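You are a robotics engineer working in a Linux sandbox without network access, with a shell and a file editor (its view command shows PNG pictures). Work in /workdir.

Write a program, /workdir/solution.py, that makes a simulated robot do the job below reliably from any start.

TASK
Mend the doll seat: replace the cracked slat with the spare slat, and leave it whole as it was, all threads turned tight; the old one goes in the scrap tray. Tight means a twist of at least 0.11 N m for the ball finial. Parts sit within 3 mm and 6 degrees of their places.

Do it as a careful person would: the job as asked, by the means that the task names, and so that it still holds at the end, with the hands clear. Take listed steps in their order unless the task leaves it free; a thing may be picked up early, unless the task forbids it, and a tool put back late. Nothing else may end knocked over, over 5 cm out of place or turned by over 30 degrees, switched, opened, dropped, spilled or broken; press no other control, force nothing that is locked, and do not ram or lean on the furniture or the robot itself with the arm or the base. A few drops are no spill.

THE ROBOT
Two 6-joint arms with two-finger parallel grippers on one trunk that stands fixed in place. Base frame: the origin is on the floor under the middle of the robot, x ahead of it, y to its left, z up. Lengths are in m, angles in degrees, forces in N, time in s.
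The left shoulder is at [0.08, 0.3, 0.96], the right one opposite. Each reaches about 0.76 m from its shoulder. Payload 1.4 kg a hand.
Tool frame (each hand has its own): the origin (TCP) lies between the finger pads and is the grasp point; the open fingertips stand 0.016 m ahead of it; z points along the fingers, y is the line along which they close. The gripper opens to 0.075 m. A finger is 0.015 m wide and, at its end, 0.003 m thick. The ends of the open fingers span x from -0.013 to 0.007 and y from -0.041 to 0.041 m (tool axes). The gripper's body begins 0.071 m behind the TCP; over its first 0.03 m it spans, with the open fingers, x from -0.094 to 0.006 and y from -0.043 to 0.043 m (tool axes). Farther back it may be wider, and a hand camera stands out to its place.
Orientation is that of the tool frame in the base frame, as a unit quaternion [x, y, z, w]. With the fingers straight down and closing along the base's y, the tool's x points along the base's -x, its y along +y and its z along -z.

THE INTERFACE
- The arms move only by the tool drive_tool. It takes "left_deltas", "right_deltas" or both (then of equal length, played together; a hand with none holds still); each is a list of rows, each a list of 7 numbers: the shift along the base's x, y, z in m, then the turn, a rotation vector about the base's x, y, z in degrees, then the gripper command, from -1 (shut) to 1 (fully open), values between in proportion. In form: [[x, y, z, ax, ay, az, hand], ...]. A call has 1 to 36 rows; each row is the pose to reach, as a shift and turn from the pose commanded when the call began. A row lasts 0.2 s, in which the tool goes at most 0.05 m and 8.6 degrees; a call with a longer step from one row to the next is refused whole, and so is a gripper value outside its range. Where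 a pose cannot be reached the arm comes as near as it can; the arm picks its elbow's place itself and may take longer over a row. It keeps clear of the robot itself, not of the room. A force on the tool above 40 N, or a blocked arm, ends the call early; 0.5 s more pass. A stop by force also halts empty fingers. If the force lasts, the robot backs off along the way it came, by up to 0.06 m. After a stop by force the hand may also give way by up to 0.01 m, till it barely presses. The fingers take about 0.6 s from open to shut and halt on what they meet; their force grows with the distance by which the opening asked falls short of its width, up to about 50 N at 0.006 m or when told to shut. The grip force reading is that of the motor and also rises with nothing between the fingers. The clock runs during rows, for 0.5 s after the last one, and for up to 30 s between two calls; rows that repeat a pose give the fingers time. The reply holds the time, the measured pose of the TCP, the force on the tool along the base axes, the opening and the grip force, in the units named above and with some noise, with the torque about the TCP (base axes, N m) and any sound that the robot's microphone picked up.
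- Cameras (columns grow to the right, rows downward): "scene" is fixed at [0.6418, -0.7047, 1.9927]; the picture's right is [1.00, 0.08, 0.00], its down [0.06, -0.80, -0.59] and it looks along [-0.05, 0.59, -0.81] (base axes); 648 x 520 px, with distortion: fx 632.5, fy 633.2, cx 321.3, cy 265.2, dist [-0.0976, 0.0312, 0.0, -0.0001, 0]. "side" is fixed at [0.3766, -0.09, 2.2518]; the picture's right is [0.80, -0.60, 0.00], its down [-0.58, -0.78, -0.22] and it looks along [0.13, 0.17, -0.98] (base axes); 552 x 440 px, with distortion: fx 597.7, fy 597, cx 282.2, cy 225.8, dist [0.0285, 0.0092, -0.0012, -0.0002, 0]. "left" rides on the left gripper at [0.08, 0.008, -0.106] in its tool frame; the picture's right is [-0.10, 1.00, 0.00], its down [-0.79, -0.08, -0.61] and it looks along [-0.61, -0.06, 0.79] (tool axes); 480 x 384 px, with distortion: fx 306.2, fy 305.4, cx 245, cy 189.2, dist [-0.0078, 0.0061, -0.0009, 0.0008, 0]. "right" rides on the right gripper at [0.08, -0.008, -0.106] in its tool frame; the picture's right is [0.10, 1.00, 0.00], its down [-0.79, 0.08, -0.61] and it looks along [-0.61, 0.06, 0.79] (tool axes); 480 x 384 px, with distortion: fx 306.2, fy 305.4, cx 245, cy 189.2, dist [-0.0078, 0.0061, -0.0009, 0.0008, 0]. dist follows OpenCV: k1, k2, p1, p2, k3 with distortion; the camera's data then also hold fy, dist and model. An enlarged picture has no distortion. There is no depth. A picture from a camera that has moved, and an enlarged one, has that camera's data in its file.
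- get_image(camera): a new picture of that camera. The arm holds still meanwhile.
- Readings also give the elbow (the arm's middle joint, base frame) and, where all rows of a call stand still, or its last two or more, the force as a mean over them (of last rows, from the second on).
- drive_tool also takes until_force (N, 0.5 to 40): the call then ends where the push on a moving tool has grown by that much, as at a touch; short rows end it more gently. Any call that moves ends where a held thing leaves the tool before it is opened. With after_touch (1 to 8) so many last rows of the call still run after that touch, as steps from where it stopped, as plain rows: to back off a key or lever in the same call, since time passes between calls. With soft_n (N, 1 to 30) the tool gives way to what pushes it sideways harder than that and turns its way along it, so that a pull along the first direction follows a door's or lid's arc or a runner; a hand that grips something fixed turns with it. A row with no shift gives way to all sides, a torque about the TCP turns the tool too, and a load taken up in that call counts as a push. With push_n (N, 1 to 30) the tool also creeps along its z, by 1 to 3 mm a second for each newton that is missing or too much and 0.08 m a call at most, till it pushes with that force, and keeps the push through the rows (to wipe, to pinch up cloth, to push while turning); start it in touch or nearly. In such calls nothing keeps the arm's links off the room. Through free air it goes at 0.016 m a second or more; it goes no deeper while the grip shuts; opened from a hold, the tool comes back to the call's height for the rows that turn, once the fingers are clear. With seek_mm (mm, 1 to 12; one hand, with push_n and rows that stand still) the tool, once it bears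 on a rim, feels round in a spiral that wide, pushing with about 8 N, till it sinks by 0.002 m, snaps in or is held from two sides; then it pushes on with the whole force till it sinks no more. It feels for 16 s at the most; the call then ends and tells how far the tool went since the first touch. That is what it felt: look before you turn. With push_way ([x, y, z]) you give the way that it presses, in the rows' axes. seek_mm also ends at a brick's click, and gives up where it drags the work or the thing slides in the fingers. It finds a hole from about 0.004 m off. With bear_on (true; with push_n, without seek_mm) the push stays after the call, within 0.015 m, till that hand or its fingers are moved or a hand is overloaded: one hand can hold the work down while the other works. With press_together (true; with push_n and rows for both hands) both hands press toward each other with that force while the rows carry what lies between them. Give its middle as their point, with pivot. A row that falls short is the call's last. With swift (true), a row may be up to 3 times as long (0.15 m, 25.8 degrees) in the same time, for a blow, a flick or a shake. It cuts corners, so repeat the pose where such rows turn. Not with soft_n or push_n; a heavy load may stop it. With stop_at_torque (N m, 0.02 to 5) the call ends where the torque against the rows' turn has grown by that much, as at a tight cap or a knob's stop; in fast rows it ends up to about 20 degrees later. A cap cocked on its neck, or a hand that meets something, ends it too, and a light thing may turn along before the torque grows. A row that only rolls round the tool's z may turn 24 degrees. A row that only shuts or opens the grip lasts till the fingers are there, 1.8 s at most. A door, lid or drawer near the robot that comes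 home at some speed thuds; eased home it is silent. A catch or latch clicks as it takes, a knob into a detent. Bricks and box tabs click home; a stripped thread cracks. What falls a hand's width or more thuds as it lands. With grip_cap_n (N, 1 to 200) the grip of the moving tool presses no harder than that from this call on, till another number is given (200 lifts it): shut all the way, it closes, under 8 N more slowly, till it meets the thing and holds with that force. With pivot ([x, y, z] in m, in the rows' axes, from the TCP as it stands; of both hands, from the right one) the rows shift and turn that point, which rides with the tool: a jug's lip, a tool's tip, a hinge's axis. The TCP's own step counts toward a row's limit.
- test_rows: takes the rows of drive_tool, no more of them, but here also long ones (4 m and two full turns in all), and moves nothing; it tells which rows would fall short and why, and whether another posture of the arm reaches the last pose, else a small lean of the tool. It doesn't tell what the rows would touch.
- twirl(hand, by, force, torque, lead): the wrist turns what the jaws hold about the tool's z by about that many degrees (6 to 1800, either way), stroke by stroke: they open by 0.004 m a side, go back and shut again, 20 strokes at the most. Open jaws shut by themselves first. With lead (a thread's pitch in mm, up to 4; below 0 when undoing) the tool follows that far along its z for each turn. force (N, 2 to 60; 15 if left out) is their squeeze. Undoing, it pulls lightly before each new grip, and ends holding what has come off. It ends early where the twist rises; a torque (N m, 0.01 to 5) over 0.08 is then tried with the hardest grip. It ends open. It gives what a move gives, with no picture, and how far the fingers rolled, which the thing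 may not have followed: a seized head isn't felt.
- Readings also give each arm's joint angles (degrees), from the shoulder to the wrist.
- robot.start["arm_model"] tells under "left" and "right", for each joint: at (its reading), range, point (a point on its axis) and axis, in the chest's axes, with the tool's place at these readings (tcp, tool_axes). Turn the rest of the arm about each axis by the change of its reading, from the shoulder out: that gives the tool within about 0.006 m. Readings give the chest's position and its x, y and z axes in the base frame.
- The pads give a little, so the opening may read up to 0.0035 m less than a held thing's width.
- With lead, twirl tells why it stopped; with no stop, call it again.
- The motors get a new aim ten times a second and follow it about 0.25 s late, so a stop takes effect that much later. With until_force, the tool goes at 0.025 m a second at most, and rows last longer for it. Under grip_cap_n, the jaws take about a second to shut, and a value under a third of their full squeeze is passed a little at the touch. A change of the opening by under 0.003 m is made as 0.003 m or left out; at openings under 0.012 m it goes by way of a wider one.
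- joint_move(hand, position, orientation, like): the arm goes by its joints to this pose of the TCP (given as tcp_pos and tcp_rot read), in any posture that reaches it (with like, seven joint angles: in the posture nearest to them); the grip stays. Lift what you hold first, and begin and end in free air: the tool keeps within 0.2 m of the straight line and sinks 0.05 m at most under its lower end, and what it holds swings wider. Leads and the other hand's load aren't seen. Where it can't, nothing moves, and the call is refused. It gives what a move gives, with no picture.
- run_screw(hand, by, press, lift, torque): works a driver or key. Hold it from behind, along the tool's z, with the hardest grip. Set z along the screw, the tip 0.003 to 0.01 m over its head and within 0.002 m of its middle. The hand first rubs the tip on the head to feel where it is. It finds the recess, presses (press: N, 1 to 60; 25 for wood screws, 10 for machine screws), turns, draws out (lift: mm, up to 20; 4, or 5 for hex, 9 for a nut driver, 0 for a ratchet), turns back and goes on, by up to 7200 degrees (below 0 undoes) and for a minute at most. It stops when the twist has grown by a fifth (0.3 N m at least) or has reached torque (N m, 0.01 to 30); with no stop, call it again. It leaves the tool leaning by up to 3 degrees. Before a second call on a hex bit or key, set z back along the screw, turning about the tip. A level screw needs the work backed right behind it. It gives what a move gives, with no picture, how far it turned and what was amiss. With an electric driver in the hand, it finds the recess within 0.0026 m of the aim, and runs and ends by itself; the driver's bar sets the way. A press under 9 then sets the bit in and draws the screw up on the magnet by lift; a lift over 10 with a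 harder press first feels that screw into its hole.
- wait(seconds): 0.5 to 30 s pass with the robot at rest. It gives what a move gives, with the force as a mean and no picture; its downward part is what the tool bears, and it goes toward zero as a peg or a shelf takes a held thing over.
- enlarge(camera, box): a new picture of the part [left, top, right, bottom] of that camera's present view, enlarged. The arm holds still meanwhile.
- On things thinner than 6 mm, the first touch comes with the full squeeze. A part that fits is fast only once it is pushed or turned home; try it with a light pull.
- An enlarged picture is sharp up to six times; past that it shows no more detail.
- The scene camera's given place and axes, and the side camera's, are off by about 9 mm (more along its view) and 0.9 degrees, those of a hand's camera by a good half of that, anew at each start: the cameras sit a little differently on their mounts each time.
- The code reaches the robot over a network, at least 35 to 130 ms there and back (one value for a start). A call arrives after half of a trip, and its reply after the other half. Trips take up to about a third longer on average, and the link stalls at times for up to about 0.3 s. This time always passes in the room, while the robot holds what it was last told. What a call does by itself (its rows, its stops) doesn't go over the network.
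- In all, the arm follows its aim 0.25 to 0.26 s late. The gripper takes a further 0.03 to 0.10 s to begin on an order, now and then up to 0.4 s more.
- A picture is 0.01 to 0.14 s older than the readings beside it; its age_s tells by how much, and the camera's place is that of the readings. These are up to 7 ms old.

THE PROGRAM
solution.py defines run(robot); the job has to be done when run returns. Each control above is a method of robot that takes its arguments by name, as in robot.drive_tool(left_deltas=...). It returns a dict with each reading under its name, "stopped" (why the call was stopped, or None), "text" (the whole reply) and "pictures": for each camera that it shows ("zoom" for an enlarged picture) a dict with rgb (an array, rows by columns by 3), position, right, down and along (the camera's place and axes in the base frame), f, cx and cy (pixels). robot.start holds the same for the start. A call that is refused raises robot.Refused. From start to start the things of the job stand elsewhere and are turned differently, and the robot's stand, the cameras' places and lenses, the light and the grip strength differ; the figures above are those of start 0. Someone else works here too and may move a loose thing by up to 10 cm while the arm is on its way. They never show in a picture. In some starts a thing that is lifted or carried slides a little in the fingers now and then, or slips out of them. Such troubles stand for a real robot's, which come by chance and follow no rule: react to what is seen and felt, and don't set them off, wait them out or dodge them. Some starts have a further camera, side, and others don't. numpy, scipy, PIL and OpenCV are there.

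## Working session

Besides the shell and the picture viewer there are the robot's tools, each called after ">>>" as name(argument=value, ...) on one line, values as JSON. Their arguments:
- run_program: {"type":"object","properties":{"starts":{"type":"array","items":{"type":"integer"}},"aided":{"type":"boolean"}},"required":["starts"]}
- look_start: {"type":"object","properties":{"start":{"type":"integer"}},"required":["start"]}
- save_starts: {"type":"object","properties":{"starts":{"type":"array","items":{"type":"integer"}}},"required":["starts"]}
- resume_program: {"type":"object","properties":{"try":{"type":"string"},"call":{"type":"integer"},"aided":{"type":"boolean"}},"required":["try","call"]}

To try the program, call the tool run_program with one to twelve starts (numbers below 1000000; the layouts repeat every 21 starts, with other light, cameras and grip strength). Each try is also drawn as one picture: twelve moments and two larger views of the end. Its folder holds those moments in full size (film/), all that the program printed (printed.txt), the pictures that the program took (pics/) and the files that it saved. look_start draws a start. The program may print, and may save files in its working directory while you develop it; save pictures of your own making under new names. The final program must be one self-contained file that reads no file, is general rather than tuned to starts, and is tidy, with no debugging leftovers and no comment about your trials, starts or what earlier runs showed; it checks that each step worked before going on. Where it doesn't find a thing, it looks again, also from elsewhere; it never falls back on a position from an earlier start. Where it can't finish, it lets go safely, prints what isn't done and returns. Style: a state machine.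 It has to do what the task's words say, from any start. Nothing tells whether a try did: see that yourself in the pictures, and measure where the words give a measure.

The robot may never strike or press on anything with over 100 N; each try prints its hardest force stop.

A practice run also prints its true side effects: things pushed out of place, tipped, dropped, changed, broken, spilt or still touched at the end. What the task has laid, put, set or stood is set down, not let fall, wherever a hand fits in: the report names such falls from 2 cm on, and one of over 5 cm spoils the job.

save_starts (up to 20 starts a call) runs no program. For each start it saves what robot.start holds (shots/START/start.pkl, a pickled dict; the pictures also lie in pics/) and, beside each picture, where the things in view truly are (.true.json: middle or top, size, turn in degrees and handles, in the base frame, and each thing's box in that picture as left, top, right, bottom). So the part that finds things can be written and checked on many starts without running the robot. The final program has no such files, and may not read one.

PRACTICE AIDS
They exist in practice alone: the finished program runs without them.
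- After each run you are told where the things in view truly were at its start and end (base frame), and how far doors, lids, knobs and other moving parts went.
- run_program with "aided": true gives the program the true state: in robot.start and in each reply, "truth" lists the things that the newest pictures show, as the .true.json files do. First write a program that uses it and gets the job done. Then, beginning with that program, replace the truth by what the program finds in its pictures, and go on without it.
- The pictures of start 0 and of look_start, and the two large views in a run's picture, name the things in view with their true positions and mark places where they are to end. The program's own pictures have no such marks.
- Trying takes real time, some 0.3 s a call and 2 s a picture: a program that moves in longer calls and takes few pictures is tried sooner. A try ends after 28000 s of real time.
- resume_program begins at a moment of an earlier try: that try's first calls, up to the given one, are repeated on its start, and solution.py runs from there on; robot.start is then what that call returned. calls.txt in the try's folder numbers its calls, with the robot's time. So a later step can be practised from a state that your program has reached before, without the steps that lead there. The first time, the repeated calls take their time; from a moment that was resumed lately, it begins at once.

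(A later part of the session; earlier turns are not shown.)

```bash
cd /workdir/dev; sed -n 1,330p p6_work.py
```

```text
# ---------------------------------------------------------------- working with one hand

TIGHT, THREAD_RATE = 0.21, 0.013    # the twist aimed for, in N m, and its rise for each degree
HARD, PRESS = 50, 20                # the grip, and the push that keeps the seat from turning along, in N
EASY = 10                           # degrees left to the joints' limits that count as ample
MARGIN = 0.018                      # how much wider than a part the fingers open


def azimuth(arm, position):
    out = position - arm.chain.points[0]
    return np.arctan2(out[1], out[0]) / DEG


class Stroke:
    """A turn of the hand about the upright through the ball between its fingers, as far as the arm can go."""

    def __init__(self, arm, ball, angle, pull):
        grasp = arm.tool
        centre = carry(grasp, carry(inverse(grasp), ball) * [1, 0, 1])
        self.arm, self.sense, self.done = arm, np.sign(angle), 0.0
        self.angles, self.path = [0.0], [arm.joints()]
        for part in np.linspace(0, 1, int(abs(angle) / 2.5) + 2)[1:]:
            axis = shift(*centre + part * (pull + [0, 0, PITCH * angle / 360])) @ turn(z=part * angle)
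            angles = arm.angles_for(axis @ shift(*-centre) @ grasp, self.path[-1])
            if arm.chain.room(angles) < 0.5:
                break
            self.angles.append(part * abs(angle))
            self.path.append(angles)
        if self.angles[-1] < abs(angle) / 4:
            raise Trouble(f"the {arm.side} arm has no room to turn")

    @property
    def finished(self):
        return abs(self.done) >= self.angles[-1]

    def advance(self, angle, press, ease=False):
        """Turn on by so many degrees at the most while pressing down; gives the twist felt."""
        begin = abs(self.done)
        end = min(begin + abs(angle), self.angles[-1])
        marks = np.linspace(begin, end, int((end - begin) / 7.4) + 2)
        path = np.transpose([np.interp(marks, self.angles, joint) for joint in np.transpose(self.path)])
        self.arm.bear(path, press, ease)
        self.done = self.sense * end
        return self.arm.reading("moment")[2]


class Worker:
    """What one hand can do with the parts, checked by its camera."""

    def __init__(self, arm, scene, rest):
        self.arm, self.scene, self.rest_view = arm, scene, rest
        self.focus = None

    @property
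    def load(self):
        """The part in this hand, if any."""
        return next(iter(self.scene.held(self.arm)), None)

    def has_slipped(self):
        return self.load is not None and self.arm.opening < 0.35 * self.load.width(self.load.grip)

    def look(self, *details, blur=8.0, loose=None):
        if self.has_slipped():
            raise Trouble(f"the {self.load.name} has slipped out of the fingers")
        return self.scene.look(self.arm, self.focus, details, blur, loose)

    def tool_for(self, body, goal):
        """The tool pose that takes this body, which goes with the hand, to the goal."""
        return goal @ inverse(body.world) @ self.arm.body.world

    # ---- getting about

    def leaned(self, tool, floor=0.0):
        """This pose, leaned outward till the arm reaches it and lifted till the fingers and their load clear a floor."""
        arm, load = self.arm, self.load
        out = turn(z=azimuth(arm, tool[:3, 3]))
        inward = np.sign(wrap(heading(out) - heading(tool) - 180))
        hanging = [np.array([[0, 0, 0.02], [-0.095, 0, -0.055], [0.106, 0, -0.097]])]
        hanging = np.concatenate(hanging + [carry(load.local, solid.points) for solid in (load.shape if load else ())])
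        for yaw, lean in product((0, 10, 25), range(0, 60, 3)):
            frame = out @ turn(y=-lean) @ inverse(out) @ turn(z=inward * yaw) @ pose(matrix=tool[:3, :3])
            frame[:3, 3] = *tool[:2, 3], max(tool[2, 3], floor - carry(frame, hanging)[:, 2].min())
            if arm.room(frame) > 3:
                return frame
        raise Trouble(f"the {arm.side} arm cannot reach {tool[:3, 3].round(3)}")

    def aloft(self, tool):
        """A pose over this one, clear of the trunk, from which the hand and its load pass over the seat."""
        out = (tool[:3, 3] - self.arm.chain.points[0]) * [1, 1, 0]
        return self.leaned(shift(*out * max(0.0, 0.23 / np.linalg.norm(out) - 1)) @ tool, SEAT_TOP + 0.025)

    def fly(self, goal):
        """Go up, and across by the joints to a pose over the goal."""
        arm = self.arm
        path = arm.plan([self.aloft(arm.tool)], 0.12)
        over = arm.angles_for(self.aloft(goal))
        count = int(np.abs(over - path[-1]).max() / (6 * DEG)) + 1
        arm.go(path + list(np.linspace(path[-1], over, count + 1)[1:]))
        arm.anchor()

    def travel(self, goal, focus):
        """Come down to a pose that follows what the camera sees of the focus."""
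        self.focus = focus
        self.fly(goal())
        self.look(blur=16.0)
        self.arm.move(self.leaned(goal()), speed=0.12)
        self.look(blur=12.0)

    def take_up(self, bearing, distance, height, yaw):
        """Go to a pose given round the shoulder."""
        self.fly(shift(*self.arm.chain.points[0][:2], height) @ turn(z=bearing) @ shift(distance) @ fingers_down(yaw))

    def rest(self):
        self.take_up(*self.rest_view)

    def tour(self, views):
        """A picture from each of these poses."""
        shots = []
        for view in views:
            self.take_up(*view)
            shots.append(self.arm.shoot())
        return shots

    def align(self, body, goal, tolerance, reach=0.0, details=(), rise=1.5 * MM):
        """Bring the hand, or the part in it, to a pose that follows what the camera sees."""
        arm = self.arm
        for _ in range(14):
            miss = gap(body.world, goal())
            off, lean = np.linalg.norm(miss[:2]) + reach * abs(miss[5]), np.linalg.norm(miss[3:5]) / DEG
            note("align", mmdeg(miss))  # dev
            if off < tolerance and abs(miss[2]) < rise and lean < 2.0:
                return
            if off > 5 * MM or abs(miss[2]) > 4 * MM or lean > 2.0:
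                arm.move(self.tool_for(body, goal()), speed=0.04)
            elif tilt(arm.tool) < 130:
                arm.nudge(arm.plan([self.tool_for(body, goal())], 1.0)[-1] - arm.joints())
            else:
                arm.nudge(self.wrist_step(body, miss * [1, 1, 1, 0, 0, reach > 0], abs(miss[2]) > 0.7 * rise))
            self.look(*details, blur=5.0)
        if np.linalg.norm(gap(body.world, goal())[:3]) > tolerance + rise + 3 * MM:
            raise Trouble(f"the {arm.side} hand does not get where it should")

    def wrist_step(self, body, miss, with_shoulder=False):
        """The change of the wrist's joints that makes good a small miss in place and heading; the shoulder mends height."""
        rows, joints = ([0, 1, 2, 5], [1, 3, 4, 5]) if with_shoulder else ([0, 1, 5], [3, 4, 5])
        change = np.zeros(6)
        change[joints] = np.linalg.solve(self.arm.jacobian(body.world[:3, 3])[np.ix_(rows, joints)], miss[rows])
        return change / max(1.0, np.abs(change).max() / (5 * DEG))

    # ---- choosing grips and places

    def reach(self, grip, frames):
        """Degrees left to the joints' limits where the hand holds something in these poses by this grip."""
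        return min(self.arm.room(raised(frame @ grip, rise)) for frame in frames for rise in (0, 0.012))

    def suits(self, part, grip, frames):
        """Whether the hand reaches the part in these poses by this grip without touching anything else."""
        return self.reach(grip, frames) > 3 and all(
            self.scene.clearance(frame @ grip, part.width(grip) + MARGIN, ignore=[part]) > 2 * MM for frame in frames)

    def lifts(self, part, grip, frame):
        """Whether this grip takes the part off the table at this pose."""
        if not self.suits(part, grip, [frame, raised(frame, 0.03)]):
            return False
        try:
            return self.arm.permits([self.leaned(raised(frame @ grip, rise)) for rise in (0.2, 0.1, 0.05, 0)])
        except Trouble:
            return False

    def seat_grips(self, part, home):
        """The grips that take the part between this place in the seat and the seat's top, the easy ones first."""
        frames = part.course(self.scene.seat.world @ home)
        grips = [grip for grip in part.kind.grips if self.suits(part, grip, frames)]
        return sorted(grips, key=lambda grip: -min(EASY, self.reach(grip, frames)))

    def table_grips(self, part, frame):
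        """Grips for the part in this pose on the table: those that serve for what comes next, and makeshifts."""
        if part.kind is not FINIALS:
            if upright(frame):
                return [grip for home in part.homes for grip in self.seat_grips(part, home)], END_GRIPS
            return part.kind.edges[:6], part.kind.edges[6:]
        if upright(frame):
            out = azimuth(self.arm, frame[:3, 3]) - heading(frame)
            return [[ball_grip(out + yaw, pitch) for yaw in (0, 30, -30, 60, -60, 90, -90)]
                    for pitch in (self.sweep(part)[0], 0)]
        return [[ball_grip(yaw, sense * pitch, 0.005) for pitch in pitches for yaw, sense in ((0, 1), (180, -1))]
                for pitches in ((34, 40, 45), (60, 77, 95, 110))]

    def home_for(self, part):
        """The place in the seat, one or the other way round, to which the hand can take the part that it holds."""
        seat, homes = self.scene.seat.world, part.homes
        if part.kind is FINIALS:
            pitch, _, yaw = self.sweep(part)
            if abs(np.arcsin(-part.grip[2, 0]) / DEG - pitch) > 15:
                return None
            homes = [part.home @ turn(z=yaw - back + 180 - heading(seat) - heading(part.grip)) for back in (0, 10, 25)]
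        return next((home for home in homes if self.suits(part, part.grip, part.course(seat @ home))), None)

    def places(self, part):
        """Poses in which the part in the hand could be set aside, the better ones first."""
        stand = self.scene.stand.world
        if part.kind is FINIALS:
            spots = [(x, y, STAND_TOP) for x in (0.093, -0.093) for y in (0.09, 0.025, -0.09)]
            spots += [(x, y, 0) for y in (0.29, 0.245, 0.2) for x in (0.1, 0.03, -0.04, 0.16)]
            spots = [shift(*spot) @ turn(z=azimuth(self.arm, spot)) for spot in carry(stand, spots)]
            facing = turn(z=180 - heading(part.grip))
            standing = [spot @ turn(z=yaw) @ facing for spot in spots for yaw in (0, 30, -30, 60, -60)]
            rolled = turn(z=90 - np.arctan2(part.grip[1, 1], part.grip[0, 1]) / DEG)
            lying = [spot @ turn(z=yaw) @ part.kind.lying @ turn(z=sense) @ rolled
                     for spot in spots[6:] for yaw in (180, 120, -120, 90, -90) for sense in (0, 180)]
            return standing * (tilt(part.grip) > 130) + lying
        lanes = [(x, y, 0) for y in (0.245, 0.2, 0.16) for x in (0.04, 0, 0.08)]
        if by_edges(part.grip):
            lanes += [(x, y, 0) for y in (0.3, 0.22, 0.1) for x in (0.04, 0.2)]
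            return [stand @ shift(*lane) @ turn(z=yaw) @ part.kind.lying @ turn(z=sense)
                    for lane in lanes for yaw in (0, 180, 30, 210) for sense in (0, 180)]
        lanes += [(x, y, STAND_TOP) for y in (0.127, -0.127) for x in (0, -0.02, 0.02)] + [(0.04, 0.29, 0)]
        return [stand @ shift(*lane) @ turn(z=sense) for lane in lanes for sense in (0, 180)]

    def free_places(self, part):
        """The free places where the hand sets down the part that it holds and takes it again by a grip that serves."""
        scene = self.scene
        others = [thing for thing in scene.things if thing.status == PARKED and thing is not scene.stand]
        for place in self.places(part):
            probe = [Body(place, part.shape)]
            if (clearance(probe, others) > 0.012 and clearance(probe, [scene.seat]) > 0.03
                    and self.lifts(part, part.grip, place)
                    and any(self.lifts(part, grip, place) for grip in self.table_grips(part, place)[0])):
                yield place

    def work_place(self):
        """Where the seat should stand for the work: where it is, unless the arm hardly gets over it there."""
        scene, seat = self.scene, self.scene.seat.world
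        middle = shift(*carry(seat, SEAT_MIDDLE))
        inward = turn(z=azimuth(self.arm, seat[:3, 3]))[:3, 0]

        def ease(place):
            if clearance([Body(place, FRAME)], [scene.stand, scene.tray]) < 0.015 and place is not seat:
                return -90.0
            return min(EASY, *(max(self.reach(grip, part.course(place @ part.home)) for grip in part.kind.grips[:4])
                               for part in (scene.rail, scene.slats[0])))

        steps = [(0.02, 0), (0.02, 10), (0.03, 18), (0.06, 18), (0.1, 18)]
        return max([seat] + [shift(*-way * inward) @ middle @ turn(z=yaw) @ inverse(middle) @ seat
                             for way, angle in steps for yaw in (angle, -angle)], key=ease)

    # ---- taking and setting down

    def close_on(self, part, grip, force):
        """Grip the part where it is."""
        arm = self.arm
        arm.set_opening(part.width(grip) + MARGIN)
        self.travel(lambda: raised(part.world @ grip, 0.03), part.parent or part)
        self.align(arm.body, lambda: self.leaned(raised(part.world @ grip, 0.025)), 3 * MM, rise=8 * MM)
        arm.move(part.world @ grip, speed=0.05)
        self.look()
        self.align(arm.body, lambda: part.world @ grip, 1.0 * MM, 0.03)
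        if by_edges(grip):
            arm.touch_down()
        self.clasp(part, grip, force)
        self.look()

    def clasp(self, part, grip, force):
        if abs(self.arm.close(force) - part.width(grip) + 1.5 * MM) > 3.5 * MM:
            raise Trouble(f"the {part.name} is not between the fingers")

    def take(self, part, grip):
        self.close_on(part, grip, part.kind.squeeze)
        self.hold(part)

    def hold(self, part):
        part.hang(HELD, self.arm.body, GRIPPED)

    def measure(self, part):
        """Look closely at how the part lies in the fingers."""
        self.hold(part)
        self.look(*self.details(part), loose=None if part.kind is FINIALS else part)
        self.hold(part)

    @staticmethod
    def details(part):
        if part.kind is FINIALS:
            return [(part, (0, 0, 0.004), 4)]
        return [(part, (end * part.kind.reach, 0, 0.008), 3) for end in (-1, 1)]

    def draw_out(self, part):
        """Lift the part in the hand straight off the seat."""
        scene, arm = self.scene, self.arm
        height = scene.on_seat(part)[2, 3]
        home = max(part.homes, key=lambda frame: frame[:3, 0] @ scene.on_seat(part)[:3, 0])
        if part.kind is FINIALS:
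            home = part.home @ turn(z=heading(scene.on_seat(part)))
        while height < STUD_TOP + 3 * MM:
            step = min(0.04, STUD_TOP + 10 * MM - height)
            arm.move(self.tool_for(part, scene.seat.world @ raised(home, height + step - home[2, 3])), speed=0.03)
            rise = scene.apart(part, self.look(blur=12.0))[2, 3] - height
            note("out", round(rise * 1e3, 1), mmdeg(gap(home, scene.on_seat(part)))); tr(arm.link, part.name[-4:], "frame")  # dev
            if rise < step / 4:
                raise Trouble(f"the {part.name} does not come out")
            height += rise

    def lift(self):
        """Lift the part in the hand off the table."""
        self.arm.move(raised(self.arm.tool, 0.03), speed=0.04)
        self.look()

    def set_down(self, part, place):
        """Put the part in the hand at this place and let go of it."""
        arm, stand = self.arm, self.scene.stand
        local = inverse(stand.world) @ place
        self.travel(lambda: self.tool_for(part, stand.world @ raised(local, 0.025)), stand)
        self.measure(part)
        arm.move(self.tool_for(part, stand.world @ raised(local, 0.006)), speed=0.03)
        self.look()
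        self.align(part, lambda: stand.world @ raised(local, 0.005), 2.5 * MM, part.kind.reach, rise=3 * MM)
        arm.touch_down()
        self.look()
        note("down", mmdeg(gap(stand.world @ local, part.world))); tr(arm.link, part.name[-4:])  # dev
        self.let_go(part, self.scene.put_aside)

    def let_go(self, part, settle):
        """Open, rise off the part and see that it stays."""
        arm = self.arm
        arm.set_opening(arm.opening + MARGIN + 1.5 * MM)
        settle(part)
        self.focus = part.parent or part
        arm.move(self.leaned(raised(arm.tool, 0.03)), speed=0.06)
        self.look()
```

```bash
cd /workdir/dev; sed -n 330,620p p6_work.py
```

```text
        self.look()

    def lower_and_open(self, part):
        """Put the part down beside the stand, or in the tray, by touch alone."""
        arm, scene = self.arm, self.scene
        spot = carry(scene.stand.world, [0, 0.2, 0]) if arm.side == "left" else scene.tray.world[:3, 3]
        above = pose(spot, (turn(z=azimuth(arm, spot) + 180 - heading(arm.tool)) @ arm.tool)[:3, :3])
        self.fly(above)
        arm.move(self.leaned(above, TABLE + 0.045), speed=0.05)
        arm.touch_down(12)
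        arm.set_opening(arm.opening + MARGIN)
        scene.lose(part)

    def lay_in_tray(self, slat):
        """Set the slat in the hand down in the tray, whichever way up it is held."""
        arm, scene, tray = self.arm, self.scene, self.scene.tray
        rests = np.eye(4), UPSIDE_DOWN, slat.kind.lying, slat.kind.lying @ turn(z=180)
        rest = max(rests, key=lambda frame: tilt(frame @ slat.grip))

        def tool(place, height):
            return self.leaned(self.tool_for(slat, tray.world @ place), TABLE + height)

        def room(place):
            try:
                space = scene.clearance(tool(place, 0.016), slat.width(slat.grip) + MARGIN, [(slat, slat.grip)])
            except Trouble:
                return -1.0
            return space - 0.1 * np.linalg.norm(place[:2, 3])

        out = turn(z=azimuth(arm, tray.world[:3, 3]) - heading(tray.world))
        spots = product((0, 0.02), (-0.015, 0, 0.015), (-105, -90, -75, -30, 0, 30, 75, 90, 105, 150, 180, 210))
        place = max((out @ shift(-back, side) @ turn(z=yaw) @ rest for back, side, yaw in spots), key=room)
        note("tray place", mmdeg(gap(rest, place)), room(place))  # dev
        self.travel(lambda: tool(place, 0.05), tray)
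        self.measure(slat)
        arm.move(tool(place, 0.012), speed=0.04)
        arm.touch_down()
        self.look()
        tr(arm.link, "crack")  # dev
        x, y, z = carry(inverse(tray.world) @ slat.world, [0, 0, 0.017])
        if abs(x) > 0.06 or abs(y) > 0.05 or z > 0.04:
            raise Trouble(f"the {slat.name} is not down in the tray")
        arm.set_opening(arm.opening + MARGIN + 4 * MM)
        slat.hang(SCRAPPED, None, None)
        arm.move(arm.tool @ shift(z=-0.015), self.leaned(raised(arm.tool @ shift(z=-0.03), 0.05)), speed=0.05)

    def take_over(self, part, grip):
        """Grip the part that the other hand holds out."""
        arm, self.focus = self.arm, part
        arm.set_opening(part.width(grip) + 2 * MARGIN)
        self.fly(part.world @ grip @ shift(z=-0.08))
        self.look(blur=24.0)
        for distance in (0.04, 0.0):
            arm.move(part.world @ grip @ shift(z=-distance), speed=0.05)
            self.look()
        self.align(arm.body, lambda: part.world @ grip, 3 * MM, rise=2.5 * MM)
        self.clasp(part, grip, part.kind.squeeze)
        self.look()
        self.hold(part)

    def withdraw(self):
        """Open the empty hand a little more, back it off whatever it is near and take it to its rest."""
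        arm = self.arm
        arm.set_opening(arm.opening + MARGIN * (1.0 if tilt(arm.tool) > 130 else 1.8))
        arm.move(self.leaned(arm.tool @ shift(z=-0.06)), speed=0.06)
        self.rest()

    def slide_seat(self, place):
        """Take the seat by its top rail and slide it to this place."""
        arm, scene, rail = self.arm, self.scene, self.scene.rail
        frames = [rail.world, place @ rail.home]
        grips = [grip for grip in SEAT_GRIPS if self.suits(rail, grip, frames[:1])]
        if not grips:
            raise Trouble("the seat is out of reach")
        self.close_on(rail, max(grips, key=lambda grip: min(EASY, self.reach(grip, frames))), HARD)
        riding = inverse(arm.tool) @ scene.seat.world
        arm.move(raised(place @ inverse(riding), 1 * MM), speed=0.02)
        arm.relax()
        now = arm.tool @ riding
        scene.seat.place(on_table(*now[:2, 3], heading(now)), sigma=scene.seat.sigma)
        self.let_go(rail, scene.put_home)
        tr(arm.link, "frame")  # dev

    # ---- looking the seat over

    def face_seat(self, choice):
        """Look at the seat's back from one of the sides that the arm reaches; gives the fit with an enlargement."""
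        arm, seat = self.arm, self.scene.seat
        middle = shift(*carry(seat.world, [0, 0, 0.118]))
        tools = [middle @ fingers_down(heading(seat.world) + side + askew, 25) @ shift(0.017, 0, -0.15)
                 for askew in (0, -20, 20, -35, 35) for side in (-90, 90)]
        tools = [tool for tool in tools if arm.room(tool) > 8] or tools
        self.focus = seat
        self.fly(tools[choice % len(tools)])
        self.look(blur=16.0)
        return self.look((seat, (0, 0, 0.118), 2.5))

    # ---- putting parts into the seat

    def enter(self, part, home):
        """Start the part in the hand into its grooves or on to its studs."""
        arm, scene, kind = self.arm, self.scene, part.kind
        away = turn(z=heading(part.grip) + 180) if kind is FINIALS else turn(z=180 * (part.grip[0, 0] > 0))
        clear = STUD_TOP - kind.entry + 0.007

        def over(height, cocked=np.eye(4)):
            frame = shift(*part.bias) @ raised(home, kind.entry + height - home[2, 3])
            return scene.seat.world @ frame @ away @ cocked @ inverse(away)

        def ends():
            """How high over the entry the part's two ends are."""
            return carry(inverse(over(0)) @ part.world, [(-kind.reach, 0, 0), (kind.reach, 0, 0)])[:, 2]

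        def poised(x, y):
            """Just over the entry, off to the side by as much as sinking will swing it in."""
            swing = arm.jacobian(part.world[:3, 3])[:3, 1]
            return shift(*swing[:2] / swing[2] * ends().min()) @ over(0.003, shift(x * MM, y * MM) @ kind.lead)

        self.travel(lambda: self.tool_for(part, over(clear + 0.007)), scene.seat)
        self.measure(part)
        for offset in kind.offsets:
            self.align(part, lambda: over(clear), 1.5 * MM, kind.reach, rise=3 * MM)
            arm.move(self.tool_for(part, over(0.004, kind.lead)), speed=0.02)
            self.measure(part)
            self.align(part, partial(poised, *offset), 0.3 * MM, kind.reach, self.details(part))
            push = np.zeros(6)
            if kind is SLATS:
                arm.sink(ends().min() + 4.5 * MM)
                self.measure(part)
                note("half", mmdeg(gap(over(0), part.world)), ends() * 1e3); tr(arm.link, part.name[-4:], "frame")  # dev
                push = self.wrist_step(part, np.r_[(part.world @ away)[:3, 0] * 5 * MM, 0, 0, 0])
            arm.sink(ends().max() + 7 * MM, push)
            self.measure(part)
            note("sunk", offset, mmdeg(gap(np.eye(4), inverse(over(0) @ away) @ part.world @ away)), ends() * 1e3); tr(arm.link, part.name[-4:], "frame")  # dev
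            if ends().max() < -kind.depth:
                return
            arm.move(raised(arm.tool, 0.008), speed=0.02)
            arm.move(self.tool_for(part, over(clear)), speed=0.02)
            self.measure(part)
        raise Trouble(f"the {part.name} does not go in")

    def slide_home(self, part, home):
        """Lower the entered part to its place and let go of it."""
        arm, scene = self.arm, self.scene
        height = scene.on_seat(part)[2, 3] - home[2, 3]
        while height > 7 * MM:
            step = min(0.03, height - 2 * MM)
            arm.move(self.tool_for(part, scene.seat.world @ raised(home, height - step)), speed=0.03)
            self.look(blur=10.0)
            note("home", mmdeg(gap(home, scene.on_seat(part)))); tr(arm.link, part.name[-4:], "frame")  # dev
            height, before = scene.on_seat(part)[2, 3] - home[2, 3], height
            if before - height < step / 4:
                raise Trouble(f"the {part.name} sticks on its way down")
        arm.touch_down()
        self.look()
        note("home", mmdeg(gap(home, scene.on_seat(part)))); tr(arm.link, part.name[-4:], "frame")  # dev
        if scene.on_seat(part)[2, 3] - home[2, 3] > 3.5 * MM:
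            raise Trouble(f"the {part.name} sticks short of its place")
        self.let_go(part, scene.put_home)

    # ---- threads

    def sweep(self, finial):
        """The pitch of the hand that gives the longest stroke round this finial, with the stroke's two headings."""
        arm, seat, best = self.arm, self.scene.seat.world, None
        frames = [shift(*raised(seat @ finial.home, rise)[:3, 3]) for rise in (0, 0.018)]
        middle = azimuth(arm, frames[0][:3, 3])
        for pitch in (0, 10, 20, 30, 36):
            half = 0
            while half < 85 and all(arm.at_ease(frame @ ball_grip(middle + side * (half + 5), pitch))
                                    for frame in frames for side in (-1, 0, 1)):
                half += 5
            if best is None or half > best[0] + 5:
                best = half, pitch
            if half >= 80:
                break
        return best[1], middle - best[0], middle + best[0]

    def surround(self, finial, sense):
        """Bring the open fingers about the ball, ready for a stroke in this sense; gives the stroke's angle."""
        arm, scene = self.arm, self.scene
        pitch, *ends = self.sweep(finial)
        if ends[1] - ends[0] < 30:
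            raise Trouble(f"the {finial.name} is out of reach")
        yaw = ends[sense < 0]

        def round_ball(angle):
            return shift(*finial.world[:3, 3]) @ ball_grip(angle, pitch)

        if np.linalg.norm(arm.tool[:3, 3] - carry(finial.world, BALL)) > 0.02:
            arm.set_opening(0.04)
            self.travel(lambda: raised(round_ball(yaw), 0.03), scene.seat)
        else:
            arm.set_opening(0.037)
            out = azimuth(arm, finial.world[:3, 3])
            now = out + wrap(heading(arm.tool) + 180 - out)
            arm.move(*map(round_ball, np.linspace(now, yaw, int(abs(now - yaw) / 7.4) + 2)[1:]))
            self.look()
        self.align(arm.body, lambda: round_ball(yaw), 2.0 * MM, rise=3.0 * MM)
        note("height", round(finial.local[2, 3] * 1e3, 2), round(finial.undone * 1e3, 2), pitch, round(ends[1] - ends[0])); tr(arm.link, "finial", "frame")  # dev
        return sense * (ends[1] - ends[0])

    def stroke(self, finial, angle, force):
        """Grip the finial for a turn, which also draws the seat back if it has wandered."""
        self.clasp(finial, np.eye(4), force)
        pull = (carry(self.scene.work_place, finial.home[:3, 3]) - finial.world[:3, 3]) * [1, 1, 0]
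        length = np.clip(np.linalg.norm(pull) - 3 * MM, 0, 3 * MM) * (1.0 * MM < finial.undone < THREAD - 1.5 * MM)
        return Stroke(self.arm, carry(finial.world, BALL), angle, pull * length / (np.linalg.norm(pull) + 1e-9))

    def turned(self, finial, angle):
        """Book a turn of the finial along its thread."""
        finial.undone += PITCH * angle / 360
        lowest = finial.home[2, 3]
        self.scene.put_home(finial, np.clip(finial.local[2, 3] + PITCH * angle / 360, lowest, lowest + THREAD))

    def unscrew(self, finial):
        """Turn the finial off its stud; ends with it in the hand."""
        for _ in range(100):
            angle = self.surround(finial, 1)
            stroke = self.stroke(finial, angle, HARD if finial.tight else finial.kind.squeeze)
            if finial.tight:
                stroke.advance(0.5, PRESS)
                stroke.advance(20, PRESS)
                finial.tight = False
            stroke.advance(angle, 2, ease=True)
            self.turned(finial, stroke.done)
            if finial.undone > THREAD + 0.2 * MM and self.comes_off(finial):
                return
            if finial.undone > 1.7 * THREAD:
                break
        finial.undone = THREAD / 2
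        raise Trouble(f"the {finial.name} does not come off")

    def comes_off(self, finial):
        """Lift the gripped finial a little and see whether the seat stays behind."""
        arm, scene = self.arm, self.scene
        self.look()
        height, begin = finial.local[2, 3], arm.tool
        for _ in range(2):
            self.measure(finial)
        seen = scene.on_seat(finial)[:3, 3]
        arm.move(raised(arm.tool, 0.007), speed=0.02)
        rise = scene.apart(finial, self.look(*self.details(finial), blur=12.0))[2, 3] - seen[2]
        note("lift", round(rise * 1e3, 1), (seen - finial.home[:3, 3]) * 1e3); tr(arm.link, "finial", "frame")  # dev
        if rise > 3 * MM:
            finial.bias = np.clip(seen - finial.home[:3, 3] - [0, 0, THREAD], -2 * MM, 2 * MM)
            return True
        arm.move(begin, speed=0.02)
        scene.put_home(finial, height)
        return False

    def start_thread(self, finial):
        """Give the entered finial its first turn before the fingers leave it."""
        self.scene.put_home(finial, finial.home[2, 3] + THREAD)
        finial.undone = THREAD
        _, *ends = self.sweep(finial)
        stroke = self.stroke(finial, ends[0] - ends[1], finial.kind.squeeze)
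        stroke.advance(ends[1] - ends[0], 4, ease=True)
        self.turned(finial, stroke.done)

    def screw(self, finial):
        """Turn the finial down its stud till it is tight, and leave it."""
        while finial.undone > 1.0 * MM:
            angle = max(self.surround(finial, -1), -360 * (finial.undone - 0.9 * MM) / PITCH)
            stroke = self.stroke(finial, angle, finial.kind.squeeze)
            stroke.advance(angle, 4, ease=True)
            self.turned(finial, stroke.done)
        angles, idle = self.idle_twist(finial)
        while not finial.tight:
            if finial.undone < -4 * MM:
                raise Trouble(f"the {finial.name} does not get tight")
            stroke, felt = self.stroke(finial, self.surround(finial, -1), HARD), [0.0]
            while not stroke.finished and not finial.tight:
                twist = stroke.advance(np.clip((TIGHT - felt[-1]) / THREAD_RATE * 0.7, 2.5, 12), PRESS)
                felt.append(twist - np.interp(-stroke.done, angles, idle))
                finial.tight = min(felt[-2:]) > 0.85 * TIGHT and felt[-1] > TIGHT
            note("felt", round(stroke.done), np.array(felt[1:]))  # dev
            self.arm.relax()
            self.turned(finial, stroke.done)
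        self.let_go(finial, self.scene.put_home)
        tr(self.arm.link, "finial", "frame")  # dev

    def idle_twist(self, finial):
        """What the wrist's own friction reads along a stroke with open fingers, by angle."""
        angle = self.surround(finial, -1)
        stroke, readings = Stroke(self.arm, carry(finial.world, BALL), angle, np.zeros(3)), []
        while not stroke.finished:
            twist = stroke.advance(12, 0)
            readings.append((-stroke.done, twist))
        note("idle", np.array(readings)[:, 1])  # dev
        return np.transpose(readings)
```

```bash
cd /workdir/dev; cat p7_job.py; cat xdev.py dbg.py e26.py t31.py
```

```text
# ---------------------------------------------------------------- the job

# Where the hands look from: bearing and distance from the shoulder, height, heading of the camera.
LEFT_VIEWS = [(40, 0.34, 0.98, 0), (45, 0.33, 1.02, -95), (20, 0.28, 1.03, -55), (-20, 0.27, 1.03, 0),
              (-15, 0.30, 1.02, 95), (20, 0.36, 1.02, 110)]
MORE_LEFT_VIEWS = [(55, 0.40, 1.03, 40), (30, 0.50, 1.05, -70), (5, 0.42, 1.05, 10), (-20, 0.50, 1.05, 80),
                   (-35, 0.38, 1.03, -20), (-30, 0.33, 1.0, -130)]
RIGHT_VIEWS = [(30, 0.42, 1.0, 10), (20, 0.36, 1.0, 0), (35, 0.42, 1.0, 30), (15, 0.38, 1.0, 50)]
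MORE_RIGHT_VIEWS = [(5, 0.42, 1.05, -10), (40, 0.48, 1.05, 70), (45, 0.48, 1.05, -20)]
LEFT_REST, RIGHT_REST = (40, 0.34, 1.0, 0), (0, 0.3, 1.0, 0)
MOST_FAILURES, MOST_VISITS = 4, 12


def pick(options, choice):
    """One of the first few options, another for each new attempt; None if there are none."""
    options = list(islice(options, choice + 1))
    return options[choice % len(options)] if options else None


class Job:
    """The state machine: what is known of the parts decides which state comes next."""

    def __init__(self, robot):
        self.link = Link(robot)
        self.scene = Scene([Arm(self.link, side) for side in ("left", "right")])
        self.left, self.right = (Worker(arm, self.scene, rest) for arm, rest in zip(self.scene.arms, (LEFT_REST, RIGHT_REST)))
        self.cracked = self.seat_place = None
        self.upset = self.inspected = False
        self.failures, self.visits, self.attempt = Counter(), Counter(), 0

    def run(self):
        while (step := self.next_step()) and self.failures[step] < MOST_FAILURES and self.visits[step] < MOST_VISITS:
            if stop_here(self, step): return  # dev
            self.perform(step)
        if step:
            self.give_up()
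        left_over = self.left_over()
        print("Not done: " + "; ".join(left_over) if left_over else "Done: the seat is mended.")

    def perform(self, step):
        """Go through one state; trouble in it leads to recover, and then to another attempt."""
        state, *arguments = step
        self.attempt = self.failures[step]
        self.visits[step] += 1
        try:
            state(*arguments)
            del self.failures[step]
        except (Trouble, np.linalg.LinAlgError) as trouble:
            print(f"{state.__name__}: {trouble}")
            log("TROUBLE", NOW[0], state.__name__, repr(trouble)[:150], [f.name for f in traceback.extract_tb(trouble.__traceback__)][1:])  # dev
            self.failures[step] += 1
            self.upset = True
            if isinstance(trouble, Missing) and trouble.thing.status != HELD:
                self.scene.lose(trouble.thing)

    def next_step(self):
        """The state that is due, with the part that it is about; None once all is done."""
        scene = self.scene
        if self.upset:
            return self.recover,
        if scene.lost:
            return self.search, scene.lost[0]
        if self.cracked is None:
            return self.find_crack,
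        for worker in (self.left, self.right):
            if worker.load:
                return self.state_for_load(worker), worker.load
        if scene.work_place is None:
            return self.draw_near,
        if self.cracked.status != SCRAPPED:
            for part in [*self.in_the_way(), self.cracked]:
                if part.status == SEATED:
                    return self.remove, part
            return self.fetch, self.cracked
        for part in [scene.spare, *self.in_the_way()[::-1]]:
            if part.status == PARKED:
                return self.fetch, part
            if part.kind is FINIALS and not part.tight:
                return self.tighten, part
            if part.kind is not FINIALS and not part.at_home and scene.finials[-1].status != SEATED:
                return self.remove, part
        if self.displaced():
            return self.put_back,
        return None if self.inspected else (self.inspect,)

    def state_for_load(self, worker):
        """What is to be done with the part in this hand."""
        part = worker.load
        if worker is self.right:
            return self.scrap if part is self.cracked else self.hand_over
        if part.kind is not FINIALS and by_edges(part.grip):
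            return self.hand_over if part.grip[2, 1] > 0 else self.park
        if part is self.cracked:
            return self.hand_over
        return self.fit if self.cracked.status == SCRAPPED and worker.home_for(part) is not None else self.park

    def in_the_way(self):
        """The parts that must come off before the cracked slat, in that order."""
        scene = self.scene
        return [*scene.finials, scene.rail, *scene.slats[:scene.slats.index(self.cracked):-1]]

    def displaced(self):
        """Whether the seat stands well off the place where it was found."""
        miss = gap(self.scene.seat.world @ shift(*SEAT_MIDDLE), self.seat_place @ shift(*SEAT_MIDDLE))
        return np.linalg.norm(miss[:2]) > 0.028 or abs(miss[5]) > 16 * DEG

    def left_over(self):
        """What is not done, in words."""
        if self.cracked is None:
            return ["the cracked slat has not been found, so the seat is as it was"]
        parts = [part for part in self.scene.parts if part is not self.cracked]
        return (["the cracked slat is not in the scrap tray"] * (self.cracked.status != SCRAPPED)
                + [f"the {part.name} is not in its place" for part in parts if not part.at_home]
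                + [f"the {part.name} is not tight" for part in parts if not part.tight]
                + ["the seat is not back where it stood"] * bool(self.displaced()))

    # ---- states

    def search(self, _):
        """Look over the table with both hands for whatever has no known place; from more sides on a new attempt."""
        scene, first = self.scene, self.seat_place is None
        more = self.attempt > 0 or not first
        left = self.left.tour(LEFT_VIEWS + MORE_LEFT_VIEWS * more)
        self.left.rest()
        right = self.right.tour(RIGHT_VIEWS + MORE_RIGHT_VIEWS * (self.attempt > 0))
        self.right.rest()
        dumpshots(self, left + right)  # dev
        for shots in (left, right):
            if first and not shots[0].arm.calibrated:
                shots[0].arm.calibrate(shots)
        seat_was, seat_lost = scene.seat.world, not scene.seat.known
        for thing, shots in ((scene.stand, left), (scene.seat, left), (scene.tray, right)):
            if not thing.known and not scene.find(thing, shots if first and not more else left + right):
                raise Missing(thing)
        if scene.stand.world[:2, 1] @ (scene.stand.world[:2, 3] - self.left.arm.chain.points[0][:2]) < 0:
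            scene.stand.place(scene.stand.local @ turn(z=180), sigma=scene.stand.sigma)
        if first:
            for blur in (20.0, 10.0):
                scene.adjust(left + right, blur)
            scene.finials.sort(key=lambda part: np.linalg.norm(part.world[:3, 3] - self.left.arm.chain.points[0]))
            self.seat_place = scene.seat.world
        elif seat_lost and np.linalg.norm(gap(seat_was, scene.seat.world)[:3]) > 0.02:
            self.seat_place, scene.work_place = scene.seat.world, None
        for part in scene.lost:
            if not scene.find_part(part, left + right):
                raise Missing(part)

    def find_crack(self):
        """See which slat has a line across its face."""
        scene = self.scene
        view = self.left.face_seat(self.attempt).views[-1]
        scores = [blemish(view, slat) for slat in scene.slats]
        note("crack", np.array(scores))  # dev
        if max(scores) < (3 - 0.4 * self.attempt) * sorted(scores)[-2]:
            raise Trouble("no slat is plainly cracked")
        self.cracked = scene.slats[int(np.argmax(scores))]
        self.cracked.name, scene.spare.home = "cracked slat", self.cracked.home

    def draw_near(self):
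        """Bring the seat within easy reach."""
        scene = self.scene
        place = self.left.work_place()
        if scene.rail.at_home and not np.allclose(place, scene.seat.world):
            self.left.slide_seat(place)
        scene.work_place = scene.seat.world

    def remove(self, part):
        """Take a part off the seat."""
        if part.kind is FINIALS:
            self.left.unscrew(part)
        else:
            grip = pick(self.left.seat_grips(part, part.home), self.attempt)
            if grip is None:
                raise Trouble(f"the {part.name} is out of reach")
            self.left.take(part, grip)
        self.left.draw_out(part)

    def park(self, part):
        """Set the part in the left hand aside."""
        place = pick(self.left.free_places(part), 3 * self.attempt)
        if place is None:
            raise Trouble(f"there is no room for the {part.name}")
        note("place", mmdeg(gap(np.eye(4), inverse(self.scene.stand.world) @ place)))  # dev
        self.left.set_down(part, place)

    def fetch(self, part):
        """Pick a part up from the table, by a grip that serves for the next step if there is one."""
        left, right, frame = self.left, self.right, part.world
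        good, makeshift = left.table_grips(part, frame)
        options = [*product([left], good), *product([left], makeshift)]
        if part.kind is not FINIALS and not upright(frame):
            options = [*product([right], good + makeshift * (part is self.cracked)), *options]
        elif part is self.cracked:
            options = [*product([right], part.kind.grips), *options]
        option = pick((option for option in options if option[0].lifts(part, option[1], frame)), self.attempt)
        if option is None:
            raise Trouble(f"the {part.name} is out of reach")
        worker, grip = option
        note("fetch by", worker.arm.side, mmdeg(gap(fingers_down(), grip)))  # dev
        if worker is right:
            left.rest()
        worker.take(part, grip)
        worker.lift()

    def fit(self, part):
        """Put the part in the left hand into the seat."""
        home = self.left.home_for(part)
        self.left.enter(part, home)
        if part.kind is FINIALS:
            self.left.start_thread(part)
        else:
            self.left.slide_home(part, home)

    def tighten(self, finial):
        self.left.screw(finial)

    def hand_over(self, part):
        """Pass a slat or the rail, held flat between the shoulders, to the other hand."""
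        giver, taker = (self.left, self.right) if self.left.load else (self.right, self.left)
        giver.focus = part
        giver.fly(self.meeting(part, giver, taker)[0] @ part.grip)
        giver.measure(part)
        taker.take_over(part, self.meeting(part, giver, taker)[1])
        giver.withdraw()
        taker.measure(part)

    def meeting(self, part, giver, taker):
        """A pose of the part, over the table if that can be, and a grip on it for the hand that takes it."""
        grips = part.kind.under if taker is self.right else taker.table_grips(part, np.eye(4))[0] + part.kind.grips
        hand = hand_bodies(part.grip, part.width(part.grip) + 2 * MARGIN)
        grips = [grip for grip in grips if clearance(hand_bodies(grip, part.width(grip) + 2 * MARGIN), hand) > 6 * MM]
        between = (self.scene.seat.world[:2, 3] + self.scene.tray.world[:2, 3]) / 2
        spots = [share * between + (1 - share) * np.array([0.4, 0]) for share in (0.7, 0.35, 0)]
        frames = [shift(*spot, 1.1) @ turn(z=yaw) @ turn(x=-90) @ turn(z=sense)
                  for spot in spots for yaw in (0, 15, -15) for sense in (0, 180)]

        def ease(option):
            frame, grip = option
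            return min(EASY, giver.arm.room(frame @ part.grip), taker.arm.room(frame @ grip),
                       taker.arm.room(frame @ grip @ shift(z=-0.08)))

        options = [(frame, grip) for grip in grips for frame in frames]
        best = next((option for option in options if ease(option) >= EASY), None) or max(options, key=ease, default=None)
        if best is None or ease(best) < 3:
            raise Trouble(f"the hands find no way to pass the {part.name}")
        return best

    def scrap(self, slat):
        """Set the cracked slat down in the tray."""
        self.right.lay_in_tray(slat)
        self.right.rest()

    def put_back(self):
        """Slide the seat back to where it was found."""
        self.left.slide_seat(self.seat_place)

    def inspect(self):
        """See that every part is down in its place, and take the hands clear."""
        parts = self.scene.group(self.scene.seat)[1:]
        for part in parts:
            part.place(part.home, part.parent, spread(1, 1, 3, 1, 1, 1))
        self.left.face_seat(self.attempt)
        note("inspect", [(part.name, mmdeg(gap(part.home, part.local))[2]) for part in parts])  # dev
        self.left.rest()
        self.inspected = True

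    def recover(self):
        """After trouble: see what the hands still hold, and get them clear of the seat and of each other."""
        scene = self.scene
        for worker in (self.left, self.right):
            if worker.load:
                worker.arm.close(worker.load.kind.squeeze)
                if worker.has_slipped():
                    scene.lose(worker.load)
            if not worker.load:
                worker.withdraw()
        part = self.left.load
        if part and scene.engaged(part):
            self.left.focus = scene.seat
            if self.attempt < 2:
                self.left.measure(part)
                self.left.draw_out(part)
            else:
                self.left.let_go(part, partial(scene.put_home, height=scene.on_seat(part)[2, 3]))
        self.upset = False

    def give_up(self):
        """Set down whatever the hands hold and take them clear."""
        for worker, state in ((self.left, self.park), (self.right, self.scrap)):
            self.perform((self.recover,))
            for last_resort in (state, worker.lower_and_open):
                if worker.load:
                    self.perform((last_resort, worker.load))
        self.perform((self.recover,))


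def run(robot):
    Job(robot).run()
import pickle,io,base64,time,traceback
np.set_printoptions(precision=2,suppress=True,linewidth=200)
def mmdeg(e): return np.r_[e[:3]*1e3,e[3:]/DEG].round(2)
NOW=[0];SHOT=[0];DRAW=[True];PROF={}
def log(*a):
    with open('log.txt','a') as f: print(*a,file=f)
def note(*a): log(f'{NOW[0]:.0f}',*a)
def show(fit,scene,arm):
    SHOT[0]+=1;n=arm.link.robot.n
    if DRAW[0]:
        ims=[cv2.resize(draw(fit,v,1),(480,384)) for v in fit.views];cv2.imwrite(f'f{n:04d}.jpg',np.hstack(ims))
    names=[('seat',scene.seat),('stand',scene.stand),('tray',scene.tray)]+[(p.name.replace(' ','')[:6],p) for p in scene.parts]
    S=[(k,*fit.support(b)) for k,b in names]
    log(f'      look#{n}',(arm.error/DEG).round(1),'seat',(scene.seat.world[:2,3]*1e3).round(),round(heading(scene.seat.world)),' '.join(f'{k}:{a}/{b}' for k,a,b in S if b))
def rep(tag,a): log(tag,NOW[0],a.side,(a.tool[:3,3]*1e3).round(1),'F',a.reading('force'),'M',a.reading('moment'),'op',a.opening,a.reading('grasp_force'))
def keep(name,arm,box=None):
    p=arm.link.picture(arm.side,box)
    pickle.dump(dict(pic=dict(p),tool=arm.tool,mount=arm.mount,opening=arm.opening,neutral=arm.neutral,read={k:v for k,v in arm.link.readings.items() if k not in('pictures','text')}),open(name+'.pkl','wb'))
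    cv2.imwrite(name+'.png',p['rgb'][...,::-1])
def szoom(link,name,P,half=54,cam='scene'):
    p=link.robot.get_image(camera=cam)['pictures'][cam]
    L=carry(inverse(camera_pose(p)),P);u,v=L[:2]/L[2]*p['f']+[p['cx'],p['cy']];h,w=p['rgb'].shape[:2];hv=half*h/w
    u=np.clip(u,half,w-half);v=np.clip(v,hv,h-hv);z=link.picture(cam,[u-half,v-hv,u+half,v+hv]);cv2.imwrite(name+'.png',z['rgb'][...,::-1])
def _names(): return {id(v):k for k,v in globals().items() if isinstance(v,type) and v.__module__==Body.__module__ or k in('FRAME','STAND','TRAY','SLATS','RAILS','FINIALS')}
class Wrap:
    def __init__(s,r,n=0): s.r=r;s.n=n;s.start=r.start;s.Refused=r.Refused;s.truth=[];s.seen=[]
    def __getattr__(s,k):
        def f(**a):
            s.n+=1;t=time.time();drop=k=='drive_tool' and inject(a);r=getattr(s.r,k)(**a)
            if drop: r=dict(r,stopped='the held thing left the tool (injected)')
            e=PROF.setdefault(k,[0,0]);e[0]+=1;e[1]=round(e[1]+time.time()-t,1)
            NOW[0]=r.get('time_s',NOW[0])
            if k=='get_image': s.truth=r.get('truth',[]);s.seen+=[t for t in s.truth if 'centre' in t]
            for key in r:
                if key not in KEYS and r[key] is not None and not key.startswith(('left_','right_')) and not any(w in key for w in('joints allow','taken','every row','times;')): log('   REPLY',s.n,key,str(r[key])[:200])
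            return r
        return f
KEYS={'time_s','pictures','text','truth','chest position','chest axes'}
def checkpoint(job,tag=''):
    N=_names();rb=job.link.robot
    class P(pickle.Pickler):
        def persistent_id(s,o): return 'robot' if o is rb else N.get(id(o))
    job.link.readings={k:v for k,v in job.link.readings.items() if k!='pictures'}
    with open(f'cp_{rb.n}.pkl','wb') as f: P(f).dump(job)
    log(f'## cp {rb.n} {tag} t={job.link.readings["time_s"]}')
def restore(robot):
    rb=Wrap(robot,CP_N)
    class U(pickle.Unpickler):
        def persistent_load(s,k): return rb if k=='robot' else globals()[k]
    return U(io.BytesIO(base64.b64decode(CP))).load()
def tr(link,*names):
    near=np.array(link.readings['left_tcp_pos'])
    r=[(t['name'][:7],*(np.array(t['centre'])*1e3).round().astype(int).tolist(),t['yaw'],t['tilt']) for t in link.robot.truth if any(n in t['name'] for n in names) and 'centre' in t and 'stand' not in t['name'] and ('slat' not in names or np.linalg.norm(t['centre']-near)<.06 or 'frame' in t['name'])]
    if r: log('      truth',*r)


JOB=[None];STEP=['',0];DROPS=[];UNTIL=None
def inject(a):
    j=JOB[0]
    if not j or not DROPS: return False
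    for w in (j.left,j.right):
        rows=a.get(w.arm.side+'_deltas')
        if rows and w.load and len(rows)>=4 and np.linalg.norm(rows[-1][:3])>.01 and rows[0][6]<-.99:
            STEP[1]+=1
            for d in DROPS:
                if d[0] in STEP[0] and d[1]==STEP[1]:
                    DROPS.remove(d);k=min(max(1,int(len(rows)*d[2])),28);op=2*(w.arm.opening+.012)/.075-1
                    a[w.arm.side+'_deltas']=rows[:k]+[rows[k-1][:6]+[op]]*4+[rows[k-1][:6]+[-1.0]]*3
                    log('DROP',d,w.load.name,(w.arm.tool[:3,3]*1e3).round(),(np.array(rows[k-1][:3])*1e3).round());return True
    return False
def dumpshots(job,shots):
    rb=job.link.robot;T={}
    for t in rb.seen: T[(t['name'],*np.round(np.array(t['centre'])*200))]=t
    checkpoint(job,'shots')
    pickle.dump(([(s.arm.side,s.angles,s.opening,dict(s.picture)) for s in shots],list(T.values())),open(f'shots_{rb.n}.pkl','wb'))
    if job.seat_place is not None: log('      truth',*[(t['name'][:7],*(np.array(t['centre'])*1e3).round().astype(int).tolist(),t['yaw'],t['tilt']) for t in T.values() if t['centre'][2]<.8 and t['tilt']>5])
def stop_here(job,step):
    tag=step[0].__name__+' '+' '.join(getattr(a,'name','') for a in step[1:])
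    if UNTIL and UNTIL in tag: return True
    JOB[0]=job;STEP[:]=tag,0;job.link.robot.seen=[];checkpoint(job,tag)
def drive(robot,until=None,job=None):
    global UNTIL
    UNTIL=until or UNTIL
    j=job or (restore(robot) if CP else Job(Wrap(robot)))
    try: j.run()
    except Exception as e:
        log('EXC',traceback.format_exc()[-1500:]);print('EXC',repr(e)[:200])
        return None
    checkpoint(j,'end');log(PROF);return j
def draw(fit,view,scale=2,maps=False):
    im=view.rgb
    if maps: im=np.dstack([view.maps[RED]+view.maps[WOOD],view.maps[GREEN]+view.maps[WOOD]*.6,view.maps[IVORY]*.6])*255
    im=cv2.resize(im.clip(0,255).astype(np.uint8)[...,::-1],None,fx=scale,fy=scale,interpolation=cv2.INTER_CUBIC)
    for o in (fit.outlines if fit else []):
        if o.view is not view: continue
        P=(view.project(carry(o.body.world,o.points))+.5)*scale-.5;m,s=o.pull(1.0)
        for p,k,b in zip(P,s,o.border):
            cv2.circle(im,tuple((p*8).round().astype(int)),8,((0,255,0) if b else (255,255,0)) if k>.5 else (0,0,255),-1,cv2.LINE_AA,3)
    if view.screens:
        g=np.stack(np.meshgrid(np.arange(0,view.size[0],3),np.arange(0,view.size[1],3)),-1)
        m=(view.cast([],g.reshape(-1,2))[1]==HAND).reshape(g.shape[:2]).astype(np.uint8)
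        for c in cv2.findContours(m,cv2.RETR_LIST,cv2.CHAIN_APPROX_NONE)[0]: cv2.polylines(im,[(c*3*scale).astype(np.int32)],True,(255,0,255),1)
    return im
def run(robot): drive(robot)
import sys,pickle,time
exec(open('/workdir/solution.py').read())
def note(*a): pass
def log(*a): pass
from ortho import things,get
class Fake:
    class Refused(Exception): pass
    def __init__(s,n): s.start=pickle.load(open(f'/workdir/shots/{n}/start.pkl','rb'))
def permits(arm,tools):
    sg=1 if arm.side=='left' else -1
    return all(arm.room(t)>2 and np.hypot(t[0,3]-.06,t[1,3]-.3*sg)>(.19 if sg*azimuth(arm,t[:3,3])<35 else .225) for t in tools)
Arm.permits=permits
def take(w,part,grip): w.arm.body.place(part.world@grip);w.hold(part)
def set_down(w,part,place): w.aloft(place@part.grip);part.place(place);w.scene.put_aside(part)
def fly(w,goal): w.aloft(goal);w.arm.body.place(goal)
def home(w,part,h=None): w.scene.put_home(part);part.tight=True
def unscrew(w,f): p,a,b=w.sweep(f);assert b-a>=30;take(w,f,ball_grip(b-heading(f.world),p))
def slide(w,place): w.scene.seat.place(place)
def tray(w,s): s.hang(SCRAPPED,None,None)
nop=lambda *a,**k:None
for k,f in dict(take=take,take_over=take,set_down=set_down,fly=fly,slide_home=home,start_thread=home,unscrew=unscrew,slide_seat=slide,lay_in_tray=tray,lift=nop,measure=nop,withdraw=nop,rest=nop,enter=nop,draw_out=nop,face_seat=nop).items(): setattr(Worker,k,f)
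def world(n,crack):
    j=Job(Fake(n));sc=j.scene;T=things(n)
    for b,k in((sc.seat,'top rail'),(sc.stand,'slat stand'),(sc.tray,'scrap')):
        t=get(T,k);b.place(on_table(*t.get('centre',t.get('top'))[:2],t['yaw']),None,b.sigma);b.known=True
    sc.spare.place(sc.stand.world@shift(0,-.03,.009));sc.spare.known=True;j.seat_place=sc.seat.world
    sc.finials.sort(key=lambda part: np.linalg.norm(part.world[:3, 3] - j.left.arm.chain.points[0]))
    j.cracked=sc.slats[crack];sc.spare.home=j.cracked.home;return j
def short(st): return st[0].__name__[:4]+''.join(':'+''.join(w[0] for w in a.name.split()) for a in st[1:])
def play(n,crack,rng=None,verbose=False):
    j=world(n,crack);sc=j.scene;seq=[];when=rng.integers(0,12) if rng else -1;k=0;what=None
    while (st:=j.next_step()) and len(seq)<70:
        if j.left.load:
            if k==when:
                p=j.left.load
                for _ in range(99):
                    c=sc.seat.world[:2,3]*(u:=rng.random())+(1-u)*carry(sc.stand.world,[0,.2,0])[:2]+rng.normal(0,.06,2)
                    F=on_table(*c,rng.uniform(0,360))@p.kind.lying
                    if clearance([Body(F,p.shape)],[t for t in sc.things if t is not p])>.003 and clearance([Body(F,p.shape)],[Body(sc.seat.world,[block((-82,82),(-131,13),(0,60),WOOD)])])>0: break
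                p.place(F);sc.put_aside(p);seq=['DROP'];what=p.name,c.round(2),round(np.hypot(c[0]-.06,c[1]-.3),2),round(1e3*clearance([p],[t for t in sc.things if t is not p],.1));k+=1;continue
            k+=1
        seq.append(short(st))
        try: st[0](*st[1:])
        except Trouble as e: return False,what,seq,e
    return st is None,what,seq,None
if __name__=='__main__':
  if sys.argv[1]=='plain':
    for n in range(21):
        t=time.time();ok,_,seq,e=play(n,0);print(n,ok,len(seq),e,round(time.time()-t),seq[-3:] if not ok else '',flush=True)
  else:
    for i in range(int(sys.argv[1]),int(sys.argv[2])):
        rng=np.random.default_rng(i);ok,what,seq,e=play(i%21,0,rng);print(i,ok,what,' '.join(seq[1:7]),e or '',flush=True)
```

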